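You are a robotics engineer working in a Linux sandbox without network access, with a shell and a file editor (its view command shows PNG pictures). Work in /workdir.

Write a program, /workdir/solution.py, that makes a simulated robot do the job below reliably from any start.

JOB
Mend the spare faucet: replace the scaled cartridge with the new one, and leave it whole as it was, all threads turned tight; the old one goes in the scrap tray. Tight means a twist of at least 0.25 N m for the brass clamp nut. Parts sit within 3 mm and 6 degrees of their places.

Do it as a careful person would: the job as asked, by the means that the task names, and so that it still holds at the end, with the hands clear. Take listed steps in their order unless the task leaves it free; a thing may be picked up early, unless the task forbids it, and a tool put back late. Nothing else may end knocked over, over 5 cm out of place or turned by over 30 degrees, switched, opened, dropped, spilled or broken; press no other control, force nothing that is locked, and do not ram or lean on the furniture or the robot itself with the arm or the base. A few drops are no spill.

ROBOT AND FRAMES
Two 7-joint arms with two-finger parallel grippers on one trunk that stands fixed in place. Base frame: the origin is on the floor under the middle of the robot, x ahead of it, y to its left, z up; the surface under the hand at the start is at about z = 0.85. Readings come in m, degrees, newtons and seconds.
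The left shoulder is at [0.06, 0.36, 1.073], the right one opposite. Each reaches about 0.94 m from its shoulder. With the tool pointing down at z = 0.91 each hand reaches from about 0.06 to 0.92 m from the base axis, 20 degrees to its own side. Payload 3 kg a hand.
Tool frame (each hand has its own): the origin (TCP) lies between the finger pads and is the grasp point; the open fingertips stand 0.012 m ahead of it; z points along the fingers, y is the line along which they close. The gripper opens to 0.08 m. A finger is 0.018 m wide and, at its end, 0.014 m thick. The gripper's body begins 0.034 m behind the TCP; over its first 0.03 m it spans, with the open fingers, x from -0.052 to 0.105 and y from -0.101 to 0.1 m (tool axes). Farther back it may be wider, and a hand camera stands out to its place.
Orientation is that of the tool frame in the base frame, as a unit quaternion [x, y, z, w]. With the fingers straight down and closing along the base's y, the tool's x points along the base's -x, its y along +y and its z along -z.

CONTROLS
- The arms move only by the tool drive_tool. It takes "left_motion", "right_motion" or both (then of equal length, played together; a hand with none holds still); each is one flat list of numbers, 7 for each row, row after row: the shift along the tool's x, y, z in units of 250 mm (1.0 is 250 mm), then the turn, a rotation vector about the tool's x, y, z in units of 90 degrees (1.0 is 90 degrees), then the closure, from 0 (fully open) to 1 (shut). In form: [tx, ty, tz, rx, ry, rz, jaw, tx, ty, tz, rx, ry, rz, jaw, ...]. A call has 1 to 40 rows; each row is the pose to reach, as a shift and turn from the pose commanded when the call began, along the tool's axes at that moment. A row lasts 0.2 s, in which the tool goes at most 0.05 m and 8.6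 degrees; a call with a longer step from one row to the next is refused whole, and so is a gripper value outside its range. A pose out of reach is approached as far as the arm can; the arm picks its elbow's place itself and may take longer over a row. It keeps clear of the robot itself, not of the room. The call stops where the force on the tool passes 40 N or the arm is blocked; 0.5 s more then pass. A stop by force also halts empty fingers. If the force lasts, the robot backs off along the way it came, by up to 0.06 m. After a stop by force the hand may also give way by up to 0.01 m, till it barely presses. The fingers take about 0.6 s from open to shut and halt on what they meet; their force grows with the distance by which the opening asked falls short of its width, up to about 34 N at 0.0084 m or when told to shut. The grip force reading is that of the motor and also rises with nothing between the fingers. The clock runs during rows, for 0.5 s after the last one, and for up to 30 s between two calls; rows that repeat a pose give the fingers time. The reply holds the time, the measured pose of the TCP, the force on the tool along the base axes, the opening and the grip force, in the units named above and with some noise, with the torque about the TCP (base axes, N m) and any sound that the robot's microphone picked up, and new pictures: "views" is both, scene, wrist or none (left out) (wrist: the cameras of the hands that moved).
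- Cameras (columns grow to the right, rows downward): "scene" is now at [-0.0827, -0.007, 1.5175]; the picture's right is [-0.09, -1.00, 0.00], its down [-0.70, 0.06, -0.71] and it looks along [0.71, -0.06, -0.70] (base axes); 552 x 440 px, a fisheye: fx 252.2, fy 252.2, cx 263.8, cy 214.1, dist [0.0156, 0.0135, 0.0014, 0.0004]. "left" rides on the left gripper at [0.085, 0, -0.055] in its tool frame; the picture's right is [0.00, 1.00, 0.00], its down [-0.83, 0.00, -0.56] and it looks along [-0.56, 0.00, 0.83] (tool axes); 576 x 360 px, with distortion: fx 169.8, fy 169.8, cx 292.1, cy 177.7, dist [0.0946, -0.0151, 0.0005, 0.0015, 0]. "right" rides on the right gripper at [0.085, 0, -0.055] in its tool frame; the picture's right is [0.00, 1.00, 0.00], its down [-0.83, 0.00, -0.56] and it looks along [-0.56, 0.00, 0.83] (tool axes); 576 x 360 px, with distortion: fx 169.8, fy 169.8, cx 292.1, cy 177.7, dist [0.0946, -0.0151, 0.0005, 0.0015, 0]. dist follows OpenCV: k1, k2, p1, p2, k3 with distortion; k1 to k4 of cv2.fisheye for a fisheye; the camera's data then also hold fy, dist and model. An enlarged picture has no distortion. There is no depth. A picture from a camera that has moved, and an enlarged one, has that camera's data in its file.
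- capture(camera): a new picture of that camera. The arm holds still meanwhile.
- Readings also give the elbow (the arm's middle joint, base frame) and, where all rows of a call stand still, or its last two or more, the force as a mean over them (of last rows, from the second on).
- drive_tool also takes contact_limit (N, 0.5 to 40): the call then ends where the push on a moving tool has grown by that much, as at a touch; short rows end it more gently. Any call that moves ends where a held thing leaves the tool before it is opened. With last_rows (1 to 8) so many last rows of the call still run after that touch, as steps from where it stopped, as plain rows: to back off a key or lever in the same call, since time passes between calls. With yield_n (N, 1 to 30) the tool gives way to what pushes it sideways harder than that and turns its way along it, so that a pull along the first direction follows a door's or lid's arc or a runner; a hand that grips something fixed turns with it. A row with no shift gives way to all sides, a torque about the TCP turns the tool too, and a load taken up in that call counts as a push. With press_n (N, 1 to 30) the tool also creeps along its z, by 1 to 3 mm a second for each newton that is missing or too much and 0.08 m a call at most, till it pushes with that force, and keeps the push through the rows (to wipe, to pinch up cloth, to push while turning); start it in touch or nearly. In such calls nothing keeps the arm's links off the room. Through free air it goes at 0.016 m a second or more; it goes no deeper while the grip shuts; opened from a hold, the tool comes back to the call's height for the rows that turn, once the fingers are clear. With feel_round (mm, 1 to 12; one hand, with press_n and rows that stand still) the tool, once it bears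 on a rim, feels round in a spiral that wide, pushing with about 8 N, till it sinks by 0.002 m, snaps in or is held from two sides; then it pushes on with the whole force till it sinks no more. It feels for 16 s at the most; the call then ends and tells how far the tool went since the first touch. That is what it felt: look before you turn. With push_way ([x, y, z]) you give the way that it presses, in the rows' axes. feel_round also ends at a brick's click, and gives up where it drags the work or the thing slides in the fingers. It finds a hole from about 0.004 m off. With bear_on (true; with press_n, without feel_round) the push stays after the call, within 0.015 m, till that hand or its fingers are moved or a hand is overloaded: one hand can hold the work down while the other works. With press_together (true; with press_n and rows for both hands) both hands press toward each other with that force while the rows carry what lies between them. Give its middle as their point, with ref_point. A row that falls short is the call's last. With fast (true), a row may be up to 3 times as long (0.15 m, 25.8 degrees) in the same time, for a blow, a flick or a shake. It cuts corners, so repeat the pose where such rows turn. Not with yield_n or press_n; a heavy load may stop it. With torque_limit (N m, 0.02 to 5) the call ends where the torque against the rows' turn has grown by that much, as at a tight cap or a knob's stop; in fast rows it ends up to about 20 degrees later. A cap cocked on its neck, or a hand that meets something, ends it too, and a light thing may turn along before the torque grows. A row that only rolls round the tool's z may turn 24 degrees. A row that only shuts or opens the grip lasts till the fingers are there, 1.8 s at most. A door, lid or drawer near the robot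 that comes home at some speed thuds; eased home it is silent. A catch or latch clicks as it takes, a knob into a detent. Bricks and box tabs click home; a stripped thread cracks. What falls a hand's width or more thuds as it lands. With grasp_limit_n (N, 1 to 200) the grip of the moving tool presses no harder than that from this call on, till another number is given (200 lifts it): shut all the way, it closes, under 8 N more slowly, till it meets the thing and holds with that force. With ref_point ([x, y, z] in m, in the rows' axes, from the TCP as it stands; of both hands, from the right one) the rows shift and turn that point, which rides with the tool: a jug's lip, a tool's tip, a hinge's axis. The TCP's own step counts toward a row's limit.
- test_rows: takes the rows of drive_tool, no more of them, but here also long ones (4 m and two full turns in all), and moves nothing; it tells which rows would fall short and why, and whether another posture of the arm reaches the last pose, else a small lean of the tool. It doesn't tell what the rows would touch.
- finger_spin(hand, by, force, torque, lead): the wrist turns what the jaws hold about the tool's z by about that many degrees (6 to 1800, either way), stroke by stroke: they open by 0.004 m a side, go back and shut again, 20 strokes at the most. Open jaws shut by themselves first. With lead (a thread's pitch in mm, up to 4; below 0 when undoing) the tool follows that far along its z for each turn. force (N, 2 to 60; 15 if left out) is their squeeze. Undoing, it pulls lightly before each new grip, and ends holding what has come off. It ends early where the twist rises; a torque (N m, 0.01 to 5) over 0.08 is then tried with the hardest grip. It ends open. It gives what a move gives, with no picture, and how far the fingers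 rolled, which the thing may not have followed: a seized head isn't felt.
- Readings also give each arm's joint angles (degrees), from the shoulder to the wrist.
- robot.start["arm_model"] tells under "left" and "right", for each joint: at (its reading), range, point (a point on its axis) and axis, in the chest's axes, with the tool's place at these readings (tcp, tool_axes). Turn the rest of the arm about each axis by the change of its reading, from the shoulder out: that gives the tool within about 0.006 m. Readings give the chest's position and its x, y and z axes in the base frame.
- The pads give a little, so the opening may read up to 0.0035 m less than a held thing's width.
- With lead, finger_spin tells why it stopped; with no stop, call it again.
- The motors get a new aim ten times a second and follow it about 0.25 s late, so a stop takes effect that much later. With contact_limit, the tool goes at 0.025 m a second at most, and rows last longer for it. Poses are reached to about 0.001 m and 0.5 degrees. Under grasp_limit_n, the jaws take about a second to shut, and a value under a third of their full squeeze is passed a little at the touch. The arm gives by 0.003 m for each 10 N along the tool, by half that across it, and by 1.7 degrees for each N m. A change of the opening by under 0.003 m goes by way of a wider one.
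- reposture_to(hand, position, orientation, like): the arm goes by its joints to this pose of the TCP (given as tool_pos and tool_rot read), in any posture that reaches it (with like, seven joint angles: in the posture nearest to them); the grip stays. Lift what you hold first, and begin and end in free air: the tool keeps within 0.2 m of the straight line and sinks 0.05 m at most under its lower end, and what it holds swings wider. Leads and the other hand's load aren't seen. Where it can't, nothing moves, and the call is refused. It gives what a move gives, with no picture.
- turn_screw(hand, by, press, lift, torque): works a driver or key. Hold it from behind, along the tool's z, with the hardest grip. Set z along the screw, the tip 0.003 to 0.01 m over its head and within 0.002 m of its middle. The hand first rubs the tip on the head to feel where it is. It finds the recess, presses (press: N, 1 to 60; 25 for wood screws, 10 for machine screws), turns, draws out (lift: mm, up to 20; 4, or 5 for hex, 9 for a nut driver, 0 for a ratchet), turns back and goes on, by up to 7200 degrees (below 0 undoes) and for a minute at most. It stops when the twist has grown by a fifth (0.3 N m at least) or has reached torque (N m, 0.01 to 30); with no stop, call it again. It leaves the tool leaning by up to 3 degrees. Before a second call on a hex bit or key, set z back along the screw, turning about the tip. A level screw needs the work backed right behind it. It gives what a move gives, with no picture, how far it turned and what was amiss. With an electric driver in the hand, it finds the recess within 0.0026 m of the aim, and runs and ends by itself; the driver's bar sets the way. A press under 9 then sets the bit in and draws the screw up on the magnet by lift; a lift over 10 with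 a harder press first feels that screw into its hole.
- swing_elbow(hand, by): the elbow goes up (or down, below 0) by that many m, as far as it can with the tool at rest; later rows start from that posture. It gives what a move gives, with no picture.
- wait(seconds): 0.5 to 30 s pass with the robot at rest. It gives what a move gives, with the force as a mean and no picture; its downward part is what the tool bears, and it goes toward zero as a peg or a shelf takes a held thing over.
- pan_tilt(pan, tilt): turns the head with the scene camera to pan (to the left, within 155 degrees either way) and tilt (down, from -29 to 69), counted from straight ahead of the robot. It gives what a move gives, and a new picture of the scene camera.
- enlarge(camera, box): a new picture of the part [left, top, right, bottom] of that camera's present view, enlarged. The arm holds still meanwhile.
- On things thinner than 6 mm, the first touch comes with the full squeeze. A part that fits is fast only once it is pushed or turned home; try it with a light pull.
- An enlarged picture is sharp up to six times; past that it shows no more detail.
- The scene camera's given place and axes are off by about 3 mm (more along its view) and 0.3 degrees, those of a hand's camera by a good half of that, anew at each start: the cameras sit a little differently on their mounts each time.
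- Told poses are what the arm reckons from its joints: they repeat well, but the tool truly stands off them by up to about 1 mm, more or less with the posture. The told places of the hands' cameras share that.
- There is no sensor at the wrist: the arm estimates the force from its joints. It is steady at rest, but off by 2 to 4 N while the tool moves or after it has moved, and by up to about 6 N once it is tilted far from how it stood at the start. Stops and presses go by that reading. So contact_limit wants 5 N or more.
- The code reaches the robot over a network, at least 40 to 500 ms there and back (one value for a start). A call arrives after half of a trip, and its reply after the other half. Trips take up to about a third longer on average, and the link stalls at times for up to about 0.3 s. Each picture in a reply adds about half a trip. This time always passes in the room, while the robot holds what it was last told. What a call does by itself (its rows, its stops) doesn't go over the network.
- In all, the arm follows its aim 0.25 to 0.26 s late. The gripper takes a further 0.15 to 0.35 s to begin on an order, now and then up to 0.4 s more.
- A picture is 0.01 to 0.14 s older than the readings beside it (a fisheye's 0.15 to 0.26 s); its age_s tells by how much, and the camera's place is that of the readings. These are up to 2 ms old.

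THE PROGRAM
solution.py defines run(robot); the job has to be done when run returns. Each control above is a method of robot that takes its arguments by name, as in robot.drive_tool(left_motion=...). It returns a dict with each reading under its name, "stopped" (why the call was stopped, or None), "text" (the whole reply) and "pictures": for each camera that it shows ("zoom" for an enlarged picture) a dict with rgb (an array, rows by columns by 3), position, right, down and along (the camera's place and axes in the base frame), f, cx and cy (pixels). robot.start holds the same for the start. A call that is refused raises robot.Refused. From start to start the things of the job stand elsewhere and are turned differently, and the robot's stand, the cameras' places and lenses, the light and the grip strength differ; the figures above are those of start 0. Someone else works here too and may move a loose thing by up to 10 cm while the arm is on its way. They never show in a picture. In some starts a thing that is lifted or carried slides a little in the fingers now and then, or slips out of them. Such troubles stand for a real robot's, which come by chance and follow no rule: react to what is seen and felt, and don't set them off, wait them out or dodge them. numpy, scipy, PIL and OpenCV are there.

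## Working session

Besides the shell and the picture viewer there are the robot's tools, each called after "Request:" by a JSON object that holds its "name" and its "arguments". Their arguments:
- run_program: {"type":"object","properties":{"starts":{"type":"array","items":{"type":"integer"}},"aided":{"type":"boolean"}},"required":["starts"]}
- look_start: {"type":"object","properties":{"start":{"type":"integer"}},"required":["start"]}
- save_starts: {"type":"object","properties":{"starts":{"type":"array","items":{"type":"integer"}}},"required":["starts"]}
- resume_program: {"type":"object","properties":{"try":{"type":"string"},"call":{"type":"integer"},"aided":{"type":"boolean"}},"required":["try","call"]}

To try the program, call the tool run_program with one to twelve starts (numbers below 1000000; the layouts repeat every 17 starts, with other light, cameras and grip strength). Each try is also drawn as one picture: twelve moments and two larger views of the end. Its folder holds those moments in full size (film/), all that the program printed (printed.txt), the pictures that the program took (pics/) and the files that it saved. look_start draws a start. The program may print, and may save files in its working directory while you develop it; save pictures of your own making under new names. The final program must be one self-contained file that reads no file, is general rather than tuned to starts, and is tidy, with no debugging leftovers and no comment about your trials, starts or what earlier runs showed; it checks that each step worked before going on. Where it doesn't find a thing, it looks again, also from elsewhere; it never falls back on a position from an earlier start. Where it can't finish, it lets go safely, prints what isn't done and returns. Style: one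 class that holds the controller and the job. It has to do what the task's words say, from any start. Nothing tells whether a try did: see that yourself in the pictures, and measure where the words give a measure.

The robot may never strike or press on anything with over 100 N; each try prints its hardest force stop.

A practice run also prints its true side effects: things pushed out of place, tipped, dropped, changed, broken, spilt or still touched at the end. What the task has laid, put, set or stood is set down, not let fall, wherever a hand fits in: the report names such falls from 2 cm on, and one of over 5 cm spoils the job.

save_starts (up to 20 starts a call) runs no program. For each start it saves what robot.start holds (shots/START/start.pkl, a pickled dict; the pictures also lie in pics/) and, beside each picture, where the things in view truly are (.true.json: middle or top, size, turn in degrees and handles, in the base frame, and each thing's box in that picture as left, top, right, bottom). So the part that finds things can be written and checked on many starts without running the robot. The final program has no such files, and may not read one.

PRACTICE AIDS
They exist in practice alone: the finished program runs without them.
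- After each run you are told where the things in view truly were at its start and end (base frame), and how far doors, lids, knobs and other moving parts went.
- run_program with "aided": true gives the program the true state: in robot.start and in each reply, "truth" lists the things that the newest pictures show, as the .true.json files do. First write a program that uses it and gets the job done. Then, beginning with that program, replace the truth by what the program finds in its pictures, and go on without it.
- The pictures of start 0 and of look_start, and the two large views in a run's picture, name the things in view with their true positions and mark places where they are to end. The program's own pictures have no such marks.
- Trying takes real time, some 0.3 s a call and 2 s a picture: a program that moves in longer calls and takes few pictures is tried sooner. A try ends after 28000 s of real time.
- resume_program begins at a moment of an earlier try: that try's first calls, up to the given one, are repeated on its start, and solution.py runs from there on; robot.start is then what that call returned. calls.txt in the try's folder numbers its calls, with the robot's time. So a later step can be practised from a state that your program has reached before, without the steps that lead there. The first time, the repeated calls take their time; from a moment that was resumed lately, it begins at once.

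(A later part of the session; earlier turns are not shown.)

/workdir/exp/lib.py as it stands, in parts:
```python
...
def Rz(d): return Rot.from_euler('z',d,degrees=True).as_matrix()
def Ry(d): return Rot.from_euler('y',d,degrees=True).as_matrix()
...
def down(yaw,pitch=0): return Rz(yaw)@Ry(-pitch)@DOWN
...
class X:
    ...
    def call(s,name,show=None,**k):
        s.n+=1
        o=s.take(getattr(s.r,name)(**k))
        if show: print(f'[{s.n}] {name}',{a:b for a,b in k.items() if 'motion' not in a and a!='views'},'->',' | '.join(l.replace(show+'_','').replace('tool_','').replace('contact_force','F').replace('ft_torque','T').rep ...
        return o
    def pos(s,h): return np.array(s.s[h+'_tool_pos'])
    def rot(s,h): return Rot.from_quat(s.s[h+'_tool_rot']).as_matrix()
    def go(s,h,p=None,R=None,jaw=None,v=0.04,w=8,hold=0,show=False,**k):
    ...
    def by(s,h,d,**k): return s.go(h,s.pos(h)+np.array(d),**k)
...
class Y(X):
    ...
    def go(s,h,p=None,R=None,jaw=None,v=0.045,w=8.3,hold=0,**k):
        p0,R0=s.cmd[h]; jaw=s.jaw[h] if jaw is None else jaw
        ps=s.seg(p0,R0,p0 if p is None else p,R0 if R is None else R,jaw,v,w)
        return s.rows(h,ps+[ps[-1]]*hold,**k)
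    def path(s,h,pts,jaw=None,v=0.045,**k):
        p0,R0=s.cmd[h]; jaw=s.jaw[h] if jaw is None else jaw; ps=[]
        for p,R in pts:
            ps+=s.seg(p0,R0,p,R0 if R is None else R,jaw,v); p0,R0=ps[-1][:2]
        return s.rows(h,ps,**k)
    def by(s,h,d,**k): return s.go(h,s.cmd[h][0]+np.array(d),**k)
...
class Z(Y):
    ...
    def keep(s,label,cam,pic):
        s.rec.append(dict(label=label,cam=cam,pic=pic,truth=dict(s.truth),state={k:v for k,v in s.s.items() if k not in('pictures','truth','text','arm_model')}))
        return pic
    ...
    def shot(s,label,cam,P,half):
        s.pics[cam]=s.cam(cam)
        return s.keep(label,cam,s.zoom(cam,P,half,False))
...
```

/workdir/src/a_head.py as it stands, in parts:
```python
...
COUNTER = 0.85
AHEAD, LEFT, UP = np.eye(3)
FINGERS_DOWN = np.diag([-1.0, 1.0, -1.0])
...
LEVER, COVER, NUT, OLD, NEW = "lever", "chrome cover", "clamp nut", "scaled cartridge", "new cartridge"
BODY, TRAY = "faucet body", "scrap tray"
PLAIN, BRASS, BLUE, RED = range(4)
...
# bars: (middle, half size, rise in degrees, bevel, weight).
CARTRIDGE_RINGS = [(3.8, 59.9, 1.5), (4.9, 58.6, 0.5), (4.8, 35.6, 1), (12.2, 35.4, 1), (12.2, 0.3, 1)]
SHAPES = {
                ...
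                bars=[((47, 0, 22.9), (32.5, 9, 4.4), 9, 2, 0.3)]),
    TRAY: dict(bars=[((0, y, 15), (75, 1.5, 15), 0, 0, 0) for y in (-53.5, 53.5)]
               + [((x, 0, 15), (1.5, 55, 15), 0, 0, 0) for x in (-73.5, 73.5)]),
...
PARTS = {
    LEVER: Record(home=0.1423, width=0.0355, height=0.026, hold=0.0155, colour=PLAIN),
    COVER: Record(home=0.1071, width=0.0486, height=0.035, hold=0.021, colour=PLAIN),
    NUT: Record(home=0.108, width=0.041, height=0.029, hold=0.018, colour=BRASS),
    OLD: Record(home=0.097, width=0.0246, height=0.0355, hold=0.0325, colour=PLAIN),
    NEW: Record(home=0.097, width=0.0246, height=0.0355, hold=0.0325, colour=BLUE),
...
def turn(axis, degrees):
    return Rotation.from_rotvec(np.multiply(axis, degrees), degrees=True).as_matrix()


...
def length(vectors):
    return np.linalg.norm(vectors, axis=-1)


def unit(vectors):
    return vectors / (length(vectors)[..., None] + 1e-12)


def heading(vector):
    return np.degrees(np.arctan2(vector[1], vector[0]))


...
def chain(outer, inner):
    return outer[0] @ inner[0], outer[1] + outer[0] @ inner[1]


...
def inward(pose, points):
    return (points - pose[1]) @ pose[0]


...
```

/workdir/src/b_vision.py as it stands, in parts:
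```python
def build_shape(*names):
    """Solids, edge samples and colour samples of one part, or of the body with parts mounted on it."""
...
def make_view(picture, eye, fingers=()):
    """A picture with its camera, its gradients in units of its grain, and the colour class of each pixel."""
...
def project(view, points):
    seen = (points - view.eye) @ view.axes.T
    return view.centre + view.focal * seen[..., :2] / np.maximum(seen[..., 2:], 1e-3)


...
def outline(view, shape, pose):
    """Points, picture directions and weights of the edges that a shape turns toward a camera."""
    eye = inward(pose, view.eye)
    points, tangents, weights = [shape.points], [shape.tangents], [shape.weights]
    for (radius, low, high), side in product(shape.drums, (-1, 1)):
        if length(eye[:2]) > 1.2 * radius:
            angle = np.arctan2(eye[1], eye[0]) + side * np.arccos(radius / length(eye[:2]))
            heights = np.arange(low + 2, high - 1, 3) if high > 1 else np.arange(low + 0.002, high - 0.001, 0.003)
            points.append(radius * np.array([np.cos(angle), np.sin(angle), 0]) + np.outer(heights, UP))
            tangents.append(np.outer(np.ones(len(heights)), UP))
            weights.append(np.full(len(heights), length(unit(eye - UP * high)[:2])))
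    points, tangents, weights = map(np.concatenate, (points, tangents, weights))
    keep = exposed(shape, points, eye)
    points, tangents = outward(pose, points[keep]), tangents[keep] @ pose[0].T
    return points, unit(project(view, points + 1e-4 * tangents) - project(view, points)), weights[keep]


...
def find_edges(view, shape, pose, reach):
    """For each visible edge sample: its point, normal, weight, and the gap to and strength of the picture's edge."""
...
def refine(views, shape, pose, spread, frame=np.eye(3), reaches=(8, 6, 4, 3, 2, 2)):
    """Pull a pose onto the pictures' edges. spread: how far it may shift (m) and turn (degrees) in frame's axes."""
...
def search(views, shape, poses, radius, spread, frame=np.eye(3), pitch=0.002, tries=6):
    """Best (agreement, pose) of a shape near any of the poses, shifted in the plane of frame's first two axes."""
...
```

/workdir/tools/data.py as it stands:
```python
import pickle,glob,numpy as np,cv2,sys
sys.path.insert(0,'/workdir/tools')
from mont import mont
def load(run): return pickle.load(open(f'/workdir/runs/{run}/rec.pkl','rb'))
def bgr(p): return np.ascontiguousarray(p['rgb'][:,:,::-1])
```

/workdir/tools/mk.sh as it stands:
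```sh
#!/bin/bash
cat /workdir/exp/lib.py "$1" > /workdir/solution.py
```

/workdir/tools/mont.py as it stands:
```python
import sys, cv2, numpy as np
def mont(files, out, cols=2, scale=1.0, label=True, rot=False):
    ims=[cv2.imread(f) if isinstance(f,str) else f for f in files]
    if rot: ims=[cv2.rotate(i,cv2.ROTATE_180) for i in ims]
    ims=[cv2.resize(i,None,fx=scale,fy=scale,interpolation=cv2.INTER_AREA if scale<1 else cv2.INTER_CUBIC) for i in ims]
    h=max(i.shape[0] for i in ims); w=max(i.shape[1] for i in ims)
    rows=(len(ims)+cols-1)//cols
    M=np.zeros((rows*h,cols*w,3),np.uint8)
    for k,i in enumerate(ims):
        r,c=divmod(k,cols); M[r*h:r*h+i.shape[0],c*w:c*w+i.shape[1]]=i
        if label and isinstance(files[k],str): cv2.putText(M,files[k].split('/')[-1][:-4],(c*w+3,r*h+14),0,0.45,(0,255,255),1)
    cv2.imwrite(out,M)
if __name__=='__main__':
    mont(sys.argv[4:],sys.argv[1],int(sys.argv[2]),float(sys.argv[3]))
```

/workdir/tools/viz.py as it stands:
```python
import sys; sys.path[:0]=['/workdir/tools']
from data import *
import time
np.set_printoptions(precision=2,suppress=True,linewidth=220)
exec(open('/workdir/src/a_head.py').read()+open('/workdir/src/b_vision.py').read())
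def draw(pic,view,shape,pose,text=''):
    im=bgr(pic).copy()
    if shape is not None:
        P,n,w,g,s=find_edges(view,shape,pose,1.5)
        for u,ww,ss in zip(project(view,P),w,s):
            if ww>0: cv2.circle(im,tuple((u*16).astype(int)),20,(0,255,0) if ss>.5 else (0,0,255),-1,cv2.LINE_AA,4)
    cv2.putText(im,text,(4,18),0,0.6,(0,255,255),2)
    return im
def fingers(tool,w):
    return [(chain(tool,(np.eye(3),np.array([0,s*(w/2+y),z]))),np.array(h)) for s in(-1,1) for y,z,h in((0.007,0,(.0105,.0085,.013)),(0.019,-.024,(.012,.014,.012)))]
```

View /workdir/v/a.png

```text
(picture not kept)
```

```bash
cd /workdir
cat > /tmp/t2.py <<'E'
import sys; sys.path[:0]=['/workdir/tools']
from viz import *
ST={'lever':[BODY,OLD,NUT,COVER,LEVER],'cover':[BODY,OLD,NUT,COVER],'nut':[BODY,OLD,NUT],'old':[BODY,OLD],'seat':[BODY]}
NM={'lever':LEVER,'cover':COVER,'nut':NUT,'old':OLD,'new':NEW}
CAL={0:[-0.97,-0.35,-0.9],1:[0.07,2.25,0.78],7:[2.66,-0.14,-2.35],9:[-0.13,0.54,0.83],10:[-2.57,-1.18,0.54],11:[-1.93,0.81,-0.38],12:[-3.47,-2.08,1.61],21:[0.34,0.26,-2.8]}
acc={}
def add(kind,v,sh,p,off):
    P,n,w,g,s=find_edges(v,sh,p,2.5); L=inward(p,P); r=length(L[:,:2])
    er=unit(L*[1,1,0])@p[0].T; u=project(v,P)
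    J=np.c_[((project(v,P+1e-5*er)-u)*n).sum(1),((project(v,P+1e-5*p[0][:,2])-u)*n).sum(1)]/1e-2
    for i in np.nonzero(w*s>0.1)[0]:
        if r[i]>0.0295: continue
        key=(round(r[i]*1e3,2),'sil' if abs(J[i,1])<2e-3 else round((L[i,2]+off)*1e3,1))
        acc.setdefault(key,{}).setdefault(kind,[]).append([*J[i],g[i],s[i]])
ims=[]
for s,d in CAL.items():
    d=np.array(d)/1e3
    r=load(f'013_start{s}'); c0=np.r_[r[5]['truth']['chrome cover']['centre'][:2],COUNTER]; yaw=r[5]['truth']['faucet lever']['yaw']; pose=(turn(UP,yaw),c0); out=[]
    for e in r[5:]:
        R=Rotation.from_quat(e['state']['left_tool_rot']).as_matrix(); t=R,e['pic']['position']-R@[.085,0,-.055]
        v=make_view(e['pic'],e['pic']['position']+t[0]@d,fingers(t,e['state']['left_width'])); lab=e['label']; b=lab.split('_')[0]
        if lab in ST:
            sh=build_shape(*ST[lab]); m,p=search([v],sh,[pose],0.004,[.005,.005,0,0,0,5],tries=2); add('look',v,sh,p,0)
        elif 'held' in lab:
            sh=build_shape(NM[b]); g=[x for x in r if x['label']==b+'_gripped']
            z=g[0]['state']['left_tool_pos'][2]-COUNTER-PARTS[NM[b]].home if g else 0.017
            m,p=search([v],sh,[chain(t,(FINGERS_DOWN,np.array([0,0,z])))],0.004,[.004,.001,0 if g else .003,1,8,8*(b=='lever')],frame=t[0],tries=3)
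            if m>.5: add('held',v,sh,p,PARTS[NM[b]].home)
        elif lab=='new' or 'parked' in lab:
            tr=e['truth'][{'new':'cartridge','old':'scaled cartridge','nut':'brass clamp nut','cover':'chrome cover','lever':'faucet lever'}[b]]
            if tr['tilt']>2: continue
            sh=build_shape(NM[b]); c=np.r_[t[1][:2],tr['foot_top_z'][0]]
            m,p=search([v],sh,[(turn(UP,heading(-t[0][:,0])),c)],0.03,[.005,.005,0,0,0,8*(b=='lever')],tries=4)
            p2=refine([v],sh,p,[.005,.005,.005,0,0,8*(b=='lever')])
            out.append(f'{b} {m:.2f} dz={(p2[1]-p[1])[2]*1e3:.1f}')
            if m>.5: add('new' if b=='new' else 'park',v,sh,p,PARTS[NM[b]].home)
    print(s,' | '.join(out))
for key in sorted(acc,key=lambda k:(k[0],str(k[1]))):
    o=[]
    for kind,a in acc[key].items():
        a=np.array(a)
        if len(a)<40: continue
        x=np.zeros(2)
        for _ in range(10):
            w=a[:,3]/(1+((a[:,2]-a[:,:2]@x)/.8)**2)**2; x=np.linalg.solve((a[:,:2].T*w)@a[:,:2]+np.eye(2)*w.sum()*.3,(a[:,:2].T*w)@a[:,2])
        o.append(f'{kind} n={len(a)} {x}')
    if o: print(float(key[0]),key[1],' | '.join(o))
E
time python3 /tmp/t2.py
```

```text
0 lever 0.81 dz=1.0 | cover 0.90 dz=0.2 | nut 0.69 dz=0.0 | old 0.70 dz=-0.6
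1 new 0.48 dz=0.5 | new 0.51 dz=1.2 | lever 0.82 dz=1.4 | cover 0.80 dz=0.7 | nut 0.68 dz=0.5 | old 0.80 dz=0.2
7 new 0.49 dz=0.3 | new 0.52 dz=-0.9 | lever 0.72 dz=2.1 | cover 0.72 dz=1.5 | nut 0.32 dz=1.1 | old 0.74 dz=0.3
9 new 0.44 dz=0.4 | new 0.44 dz=0.6 | lever 0.80 dz=1.6 | cover 0.87 dz=1.0
10 new 0.55 dz=-0.5 | new 0.46 dz=0.8 | cover 0.92 dz=0.8 | nut 0.55 dz=0.7 | old 0.75 dz=0.5
11 new 0.46 dz=-1.0 | new 0.42 dz=1.0 | lever 0.73 dz=1.2 | cover 0.89 dz=-0.1 | nut 0.69 dz=-0.1 | old 0.76 dz=-0.1
12 new 0.46 dz=-0.4 | new 0.46 dz=0.6 | lever 0.83 dz=1.4 | nut 0.48 dz=0.7
21 new 0.40 dz=0.7 | new 0.28 dz=0.2 | lever 0.66 dz=1.9 | cover 0.83 dz=1.2 | old 0.75 dz=0.7
3.8 156.9 look n=1092 [0.11 0.2 ] | park n=89 [ 0.17 -0.12] | new n=48 [0.17 0.25]
4.8 132.6 look n=272 [-0.17  0.18] | held n=82 [ 0.05 -0.3 ] | park n=66 [-0.04 -0.07]
4.9 155.6 look n=933 [ 0.06 -0.08] | park n=86 [-0.1   0.07] | new n=43 [-0.14 -0.4 ]
4.9 sil look n=796 [0.01 0.  ] | held n=100 [0.03 0.  ] | park n=84 [-0.08 -0.  ] | new n=42 [-0.06  0.  ]
6.9 137.1 look n=446 [-0.07  0.19] | held n=206 [-0.13 -0.17] | park n=104 [-0.07  0.12]
6.9 142.3 look n=419 [-0.02 -0.1 ] | held n=167 [ 0.02 -0.02] | park n=179 [-0.04  0.19]
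12.2 132.4 look n=690 [ 0.25 -0.1 ] | held n=141 [0.04 0.04] | park n=197 [ 0.1 -0.2] | new n=94 [ 0.08 -0.23]
12.2 97.3 held n=139 [0.11 0.15] | park n=102 [-0.    0.15] | new n=63 [-0.1   0.26]
12.3 sil look n=275 [ 0.31 -0.  ] | park n=125 [ 0.3 -0. ] | new n=66 [ 0.09 -0.  ]
12.9 114.0 look n=1589 [0.01 0.18]
13.8 115.3 look n=1660 [0.08 0.03]
13.8 168.3 look n=1056 [0.1  0.15] | held n=276 [0.05 0.07] | park n=298 [0.12 0.18]
13.8 sil look n=50 [-0.02  0.  ]
15.3 115.3 look n=1986 [ 0.06 -0.  ]
16.4 113.4 look n=1860 [0.04 0.05]
16.4 sil look n=192 [ 0.04 -0.  ]
16.5 107.5 look n=1306 [-0.04 -0.02]
17.75 142.5 look n=412 [-0.    0.27] | held n=154 [0.08 0.16] | park n=198 [-0.01  0.24]
17.75 164.3 look n=1283 [0.11 0.14] | held n=133 [0.06 0.01] | park n=372 [0.13 0.15]
17.75 sil look n=231 [-0.01  0.  ] | park n=96 [ 0.14 -0.  ]
18.55 164.9 look n=44 [0.01 0.08]
19.7 sil look n=83 [ 0.1 -0. ]
19.75 142.3 look n=2236 [ 0.11 -0.02] | held n=397 [0.04 0.01] | park n=431 [0.15 0.18]
20.4 136.4 look n=1568 [0.11 0.2 ] | held n=391 [-0.01  0.02] | park n=266 [0.09 0.01]
20.5 108.6 look n=715 [0.04 0.16] | held n=210 [-0.01 -0.02] | park n=123 [0.   0.02]
20.5 sil look n=393 [0.02 0.  ] | park n=61 [0.01 0.  ]
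20.6 120.0 look n=761 [ 0.06 -0.15] | held n=182 [ 0.08 -0.28] | park n=126 [ 0.19 -0.23]
24.14 165.9 look n=46 [-0.29  0.04]
24.3 106.9 look n=5779 [ 0.12 -0.02]
24.3 107.4 look n=1386 [0.06 0.06] | held n=111 [-0.02 -0.02] | park n=227 [0.07 0.14]
24.3 137.8 look n=2863 [ 0.09 -0.01] | held n=218 [0.04 0.09] | park n=521 [-0.03 -0.15]
24.3 sil look n=5014 [ 0.1 -0. ] | park n=136 [0.12 0.  ]
25.08 163.9 look n=41 [-0.18 -0.15]
28.3 30.0 look n=969 [-0.18  0.05]
real	0m26.944s
user	0m26.212s
sys	0m0.515s
```

```bash
cd /workdir && python3 - <<'E'
import re
s=open('src/a_head.py').read()
a=s.index('CARTRIDGE_RINGS ='); b=s.index('    TRAY: dict(bars')
s=s[:a]+'''CARTRIDGE_RINGS = [(3.95, 60, 1.5), (4.9, 58.5, 0.5), (4.8, 35.5, 1), (12.3, 35.3, 1), (12.2, 0.5, 1)]
SHAPES = {
    BODY: dict(drums=[(29, 25, 28, PLAIN), (24.4, 28, 106.8, PLAIN), (16.45, 107, 113.4, BRASS)],
               rings=[(28.1, 30, 0.2), (24.4, 106.9, 1), (16.5, 107.5, 0.5), (16.45, 113.45, 0.5),
                      (15.35, 115.3, 1), (13.9, 115.3, 1), (12.9, 114.2, 1)],
               bars=[((30, 0, 12), (110, 70, 11.8), 0, 0, 0.2), ((88, 0, 80), (66, 10.5, 10.5), 14, 0, 0)]),
    OLD: dict(drums=[(12.55, 0, 35.3, PLAIN), (4.9, 35.5, 58.5, BRASS)], rings=CARTRIDGE_RINGS),
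    NEW: dict(drums=[(12.4, 0, 35.3, BLUE), (4.9, 35.5, 58.5, BRASS)], rings=CARTRIDGE_RINGS),
    NUT: dict(drums=[(20.5, 0, 28.5, BRASS)],
              rings=[(6.8, 29.2, 1.5), (20.47, 28.5, 1), (20.7, 11.8, 0.3), (20.5, 0.7, 1), (17, 0, 1)]),
    COVER: dict(drums=[(24.4, 0, 30.7, PLAIN), (19.8, 30.7, 35.1, PLAIN)],
                rings=[(6.9, 35.2, 1.5), (19.85, 35.2, 1), (24.37, 30.7, 1), (24.35, 0.35, 0.5), (21.5, 0, 1)]),
    LEVER: dict(drums=[(17.85, 0, 22, PLAIN), (13.9, 22, 26, PLAIN)],
                rings=[(13.9, 26.15, 1.5), (17.87, 22.1, 1.5), (17.8, 0.4, 0.7), (5.2, 0, 1.5)],
                bars=[((47, 0, 22.9), (32.5, 9, 4.4), 9, 2, 0.3)]),
'''+s[b:]
open('src/a_head.py','w').write(s)
s=open('src/b_vision.py').read()
s=s.replace("np.arange(low + 2, high - 1, 3) if high > 1 else np.arange(low + 0.002, high - 0.001, 0.003)","np.arange(low + 0.003, high - 0.002, 0.003)")
open('src/b_vision.py','w').write(s)
E
cat > /tmp/t3.py <<'E'
import sys; sys.path[:0]=['/workdir/tools']
from viz import *
ims=[]
for s,lab in ((21,'new'),(11,'new'),(0,'new'),(7,'nut_parked'),(12,'nut_parked'),(10,'nut_parked')):
    e=[e for e in load(f'013_start{s}') if e['label']==lab][-1]
    v=make_view(e['pic'],e['pic']['position']); im=bgr(e['pic'])
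    ims+=[im[:,120:456],np.array([[60,60,60],[0,200,255],[255,80,0],[0,0,255]],np.uint8)[v.colours][:,120:456]]
mont(ims,'v/a.png',6,0.8)
E
python3 /tmp/t3.py
```

```text
(no output)
```

View /workdir/v/a.png

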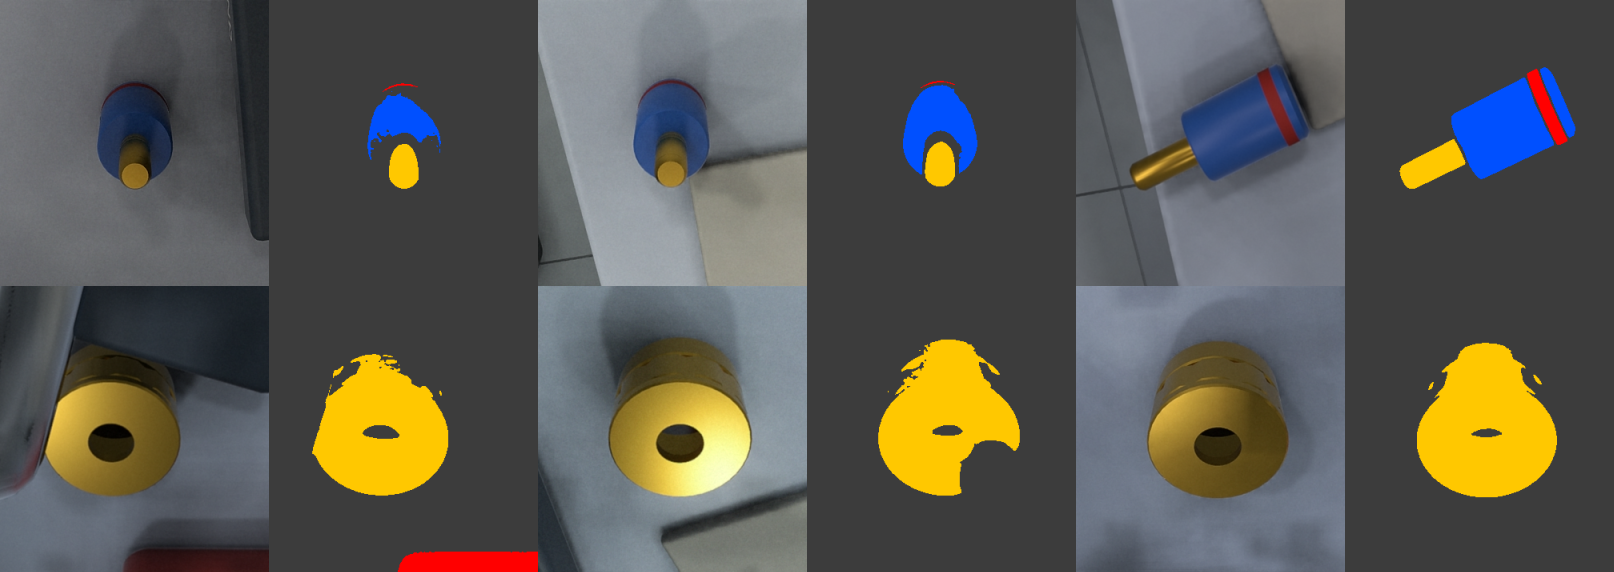

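```bash
cd /workdir && cat > exp/e9.py <<'E'
def job(x):
    L='left'; Rr='right'
    x.go(Rr,[0.45,-0.45,1.22],down(60))
    P=np.array([0.66,0.07])
    x.go(L,[*P,1.1],down(0),jaw=1)
    x.call('pan_tilt',pan=10,tilt=45)
    print(x.call('test_rows',left_motion=[-1,0,0,0,0,0,1, 0,0,0,0,0,2.0,1])['text'])
    print(x.call('test_rows',left_motion=[0.1,0,0,0,0,0,1]))
    x.keep('sq',L,x.call('enlarge',camera=L,box=[219,105,365,251])['pictures']['zoom'])
    x.go(L,[0.58,0.07,1.0],down(0))
    for roll in (0,-45,-90,-135,-180):
        x.go(L,[0.58,0.07,1.0],down(roll))
        for th in (30,42,55,68):
            R=Ry(-th)@down(roll)
            c=np.array([[a,b,-.034] for a in(-.052,.105) for b in(-.1,.1)]+[[0,0,.02]])@R.T
            z=0.85-c[:,2].min()+0.008
            p=np.array([0.56+th*0.0016,0.07])
            x.go(L,[*p,max(z,0.96)],R); x.go(L,[*p,z],R)
            o=x.go(L,[*p,0.855],R,v=0.003,contact_limit=7)
            d=-x.rot(L)[2]
            print('M',roll,th,d,round(x.pos(L)[2]-.85,4),o['left_contact_force'],o['left_ft_torque'],o['left_joint angles'],o['left_elbow'])
            if th in(42,68): x.shot('t','scene',[*p,0.92],0.25)
            x.by(L,[0,0,0.03])
        x.go(L,[*p,1.0]); x.go(L,[0.58,0.07,1.0],down(roll))
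    x.go(L,[0.5,0.1,1.15],down(-90),jaw=0.5)
    x.go(Rr,[0.5,-0.2,1.15],Rz(90)@down(0,56))
    for yw in (-90,0,80):
        x.go(L,None,down(yw),hold=1); x.shot('side',Rr,[0.5,0.1,1.24],0.15)
E
tools/mk.sh exp/e9.py
```

```text
(no output)
```

Request:
{"name": "run_program", "arguments": {"starts": [11], "aided": true}}

```text
start 11: the program ran to its end; ended at 215 s after 120 calls; force stops 2, the hardest at 40 N; side effects: none; picture: runs/014_start11/film.png
truly, at the start (base frame, m): faucet body middle [0.771, 0.221, 0.907], turned -84.0 degrees; cartridge middle [0.528, 0.361, 0.88], turned -80.0 degrees; chrome cover middle [0.767, 0.257, 0.975], turned -84.0 degrees; faucet lever middle [0.77, 0.226, 1.009], turned -84.0 degrees; spare scrap top [0.82, -0.09, 0.854], turned -90.0 degrees; side plate middle [0.625, -0.13, 0.86], turned -90.0 degrees; scrap tray middle [0.82, -0.09, 0.865], turned -90.0 degrees
truly, at the end (base frame, m): faucet body middle [0.771, 0.221, 0.907], turned -84.0 degrees; cartridge middle [0.528, 0.361, 0.88], turned -80.0 degrees; chrome cover middle [0.767, 0.257, 0.975], turned -84.0 degrees; faucet lever middle [0.77, 0.226, 1.009], turned -84.0 degrees; spare scrap top [0.82, -0.09, 0.854], turned -90.0 degrees; side plate middle [0.625, -0.13, 0.86], turned -90.0 degrees; spares pad middle [0.59, 0.28, 0.853], turned -90.0 degrees; scrap tray middle [0.82, -0.09, 0.865], turned -90.0 degrees
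```

```bash
cd /workdir && grep -v "stopped: the force on the tool changed" runs/014_start11/log.txt | cut -c1-420; cat > /tmp/a.py <<'E'
import sys; sys.path[:0]=['/workdir/tools']
from data import *
r=load('014_start11'); print(r[0]['pic']['rgb'].shape,r[0]['pic']['f'])
mont([bgr(e['pic']) for e in r if e['label']=='side']+[bgr(e['pic'])[100:460] for e in (r[1],r[2],r[10])],'v/a.png',3)
E
python3 /tmp/a.py
```

```text
left hand would fall short: row 1, 2 (row 1: the arm is stretched; short by 0.138 m and 0.0 degrees; another posture of the arm reaches the last pose)
{'stopped': None, 'text': 'every row is in reach', 'every row is in reach': '', 'truth': [{'name': 'faucet body', 'centre': [0.771, 0.221, 0.907], 'size': [0.233, 0.14, 0.115], 'yaw': -84.0, 'tilt': 0, 'foot_top_z': [0.85, 0.965]}, {'name': 'cartridge', 'centre': [0.528, 0.361, 0.88], 'size': [0.025, 0.025, 0.06], 'yaw': -80.0, 'tilt': 0, 'foot_top_z': [0.85, 0.91]}, {'name': 'chrome cover', 'centre': [0.767, 0.257, 
[11] stopped: stopped in row 7 (left hand): the force on the tool passed its limit at 40 N (the readings
M 0 30 [0.4969 0.001  0.8678] 0.0146 [-0.2, 0.1, -1.5] [-0.07, -0.1, 0.1] [30.1, 25.6, -5.9, 122.4, -63.6, 11.1, 86.6] [0.246, 0.262, 1.323]
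[15] stopped: stopped in row 12 (left hand): the force on the tool changed by as much as was asked; the 
M 0 42 [ 0.6575 -0.0005  0.7534] 0.0254 [-0.9, 0.7, -1.6] [-0.13, -0.18, -0.1] [15.5, 26.7, 10.0, 117.7, -99.3, 19.7, 116.0] [0.2631, 0.289, 1.319]
[20] stopped: stopped in row 11 (left hand): the force on the tool changed by as much as was asked; the 
M 0 55 [ 0.8235 -0.002   0.5673] 0.0505 [-1.4, 0.6, -0.9] [-0.14, -0.09, -0.09] [-28.6, 44.8, 61.5, 121.4, -129.3, 52.0, 118.2] [0.315, 0.4159, 1.2689]
[24] stopped: stopped in row 9 (left hand): the force on the tool changed by as much as was asked; the c
M 0 68 [ 0.925  -0.0028  0.38  ] 0.0744 [-0.6, 1.8, -2.4] [-0.16, -0.21, -0.19] [-34.7, 55.6, 69.2, 122.8, -146.2, 65.8, 117.9] [0.3321, 0.455, 1.227]
[32] stopped: stopped in row 13 (left hand): the force on the tool changed by as much as was asked; the 
M -45 30 [ 0.3643 -0.3564  0.8604] 0.0188 [0.0, 0.0, -0.3] [-0.05, 0.04, 0.1] [-39.3, 65.3, 75.5, 121.6, -109.0, 61.9, 46.6] [0.3399, 0.485, 1.186]
[36] stopped: stopped in row 21 (left hand): the force on the tool changed by as much as was asked; the 
M -45 42 [ 0.4711 -0.4673  0.7481] 0.0229 [-0.6, 0.3, -0.9] [-0.09, 0.11, -0.01] [-38.1, 62.9, 72.9, 122.3, -121.5, 60.7, 54.9] [0.3391, 0.479, 1.1949]
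[41] stopped: stopped in row 25 (left hand): the force on the tool changed by as much as was asked; the 
M -45 55 [ 0.5808 -0.581   0.5702] 0.042 [-1.3, -0.4, -2.5] [-0.1, -0.16, -0.03] [-36.6, 60.3, 71.1, 122.8, -135.9, 62.9, 64.6] [0.3381, 0.4689, 1.2061]
[45] stopped: stopped in row 27 (left hand): the force on the tool changed by as much as was asked; the 
M -45 68 [ 0.6572 -0.6546  0.3736] 0.0581 [-3.4, 0.2, -1.3] [-0.27, -0.06, -0.01] [-34.3, 58.5, 68.3, 122.8, -149.3, 67.1, 73.2] [0.3391, 0.457, 1.2119]
[53] stopped: stopped in row 6 (left hand): the force on the tool changed by as much as was asked; the c
M -90 30 [-0.0034 -0.5035  0.864 ] 0.0179 [1.1, -0.4, -0.9] [-0.1, 0.09, 0.13] [-39.8, 67.0, 76.4, 121.6, -109.4, 63.8, 0.6] [0.3411, 0.489, 1.1788]
[57] stopped: stopped in row 7 (left hand): the force on the tool changed by as much as was asked; the c
M -90 42 [-0.0003 -0.6675  0.7446] 0.036 [-1.6, -0.5, 0.8] [-0.14, 0.08, 0.01] [-39.3, 63.8, 75.3, 122.8, -121.1, 62.6, 8.6] [0.3368, 0.4841, 1.1939]
[62] stopped: stopped in row 6 (left hand): the force on the tool passed its limit at 40 N (the readings
M -90 55 [ 0.0012 -0.82    0.5723] 0.0579 [-1.2, 1.2, -2.9] [-0.2, -0.23, -0.1] [-38.5, 61.0, 73.8, 123.4, -134.8, 63.6, 17.2] [0.3339, 0.477, 1.206]
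[66] stopped: stopped in row 7 (left hand): the force on the tool changed by as much as was asked; the c
M -90 68 [ 0.0016 -0.9252  0.3795] 0.0764 [-1.3, 0.2, -2.3] [-0.14, -0.29, 0.02] [-36.4, 58.7, 71.2, 123.3, -147.5, 67.1, 25.7] [0.335, 0.4651, 1.2151]
[74] stopped: stopped in row 8 (left hand): the force on the tool changed by as much as was asked; the c
M -135 30 [-0.3561 -0.351   0.866 ] 0.0184 [-0.2, 0.0, -2.5] [-0.16, -0.12, -0.12] [-40.2, 68.3, 77.3, 121.8, -109.8, 65.1, -44.9] [0.3409, 0.4919, 1.1732]
[78] stopped: stopped in row 12 (left hand): the force on the tool changed by as much as was asked; the 
M -135 42 [-0.4756 -0.4759  0.7398] 0.0249 [-0.3, 0.8, -0.9] [-0.13, -0.08, -0.07] [-39.4, 66.4, 74.9, 122.7, -123.8, 63.4, -36.8] [0.341, 0.4881, 1.18]
[83] stopped: stopped in row 14 (left hand): the force on the tool changed by as much as was asked; the 
M -135 55 [-0.5812 -0.5731  0.5776] 0.0412 [-1.1, 0.0, -0.3] [-0.02, -0.12, -0.09] [-37.8, 63.8, 72.9, 123.1, -136.8, 65.3, -28.0] [0.3411, 0.4778, 1.1911]
[87] stopped: stopped in row 15 (left hand): the force on the tool changed by as much as was asked; the 
M -135 68 [-0.6552 -0.6567  0.3734] 0.0582 [-0.6, 0.0, -1.1] [-0.18, -0.08, 0.04] [-35.7, 61.7, 70.0, 123.0, -150.6, 69.0, -19.0] [0.342, 0.4669, 1.198]
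[95] stopped: stopped in row 6 (left hand): the force on the tool changed by as much as was asked; the c
M -180 30 [-0.504  -0.0035  0.8637] 0.0147 [-0.5, 0.8, -0.7] [-0.18, -0.01, -0.05] [-40.6, 70.4, 77.7, 121.8, -111.5, 66.0, -90.0] [0.343, 0.4968, 1.1621]
[99] stopped: stopped in row 5 (left hand): the force on the tool changed by as much as was asked; the c
M -180 42 [-0.6684  0.0014  0.7438] 0.0148 [-0.2, -0.2, 0.1] [-0.11, 0.07, 0.04] [-39.4, 68.5, 74.6, 122.6, -125.4, 64.5, -81.9] [0.3438, 0.4901, 1.168]
[104] stopped: stopped in row 8 (left hand): the force on the tool changed by as much as was asked; the c
M -180 55 [-0.8158 -0.0045  0.5783] 0.0165 [-1.3, 0.7, -1.5] [-0.24, -0.14, -0.16] [-37.1, 67.0, 70.9, 122.5, -140.4, 65.6, -72.1] [0.3469, 0.48, 1.172]
[108] stopped: stopped in row 7 (left hand): the force on the tool changed by as much as was asked; the c
M -180 68 [-0.9271 -0.0022  0.3749] 0.0311 [-1.6, 0.9, -0.7] [-0.14, -0.11, -0.14] [-34.5, 64.8, 67.7, 122.2, -153.9, 69.9, -63.4] [0.3501, 0.4671, 1.1792]
(358, 576, 3) 423.8
```

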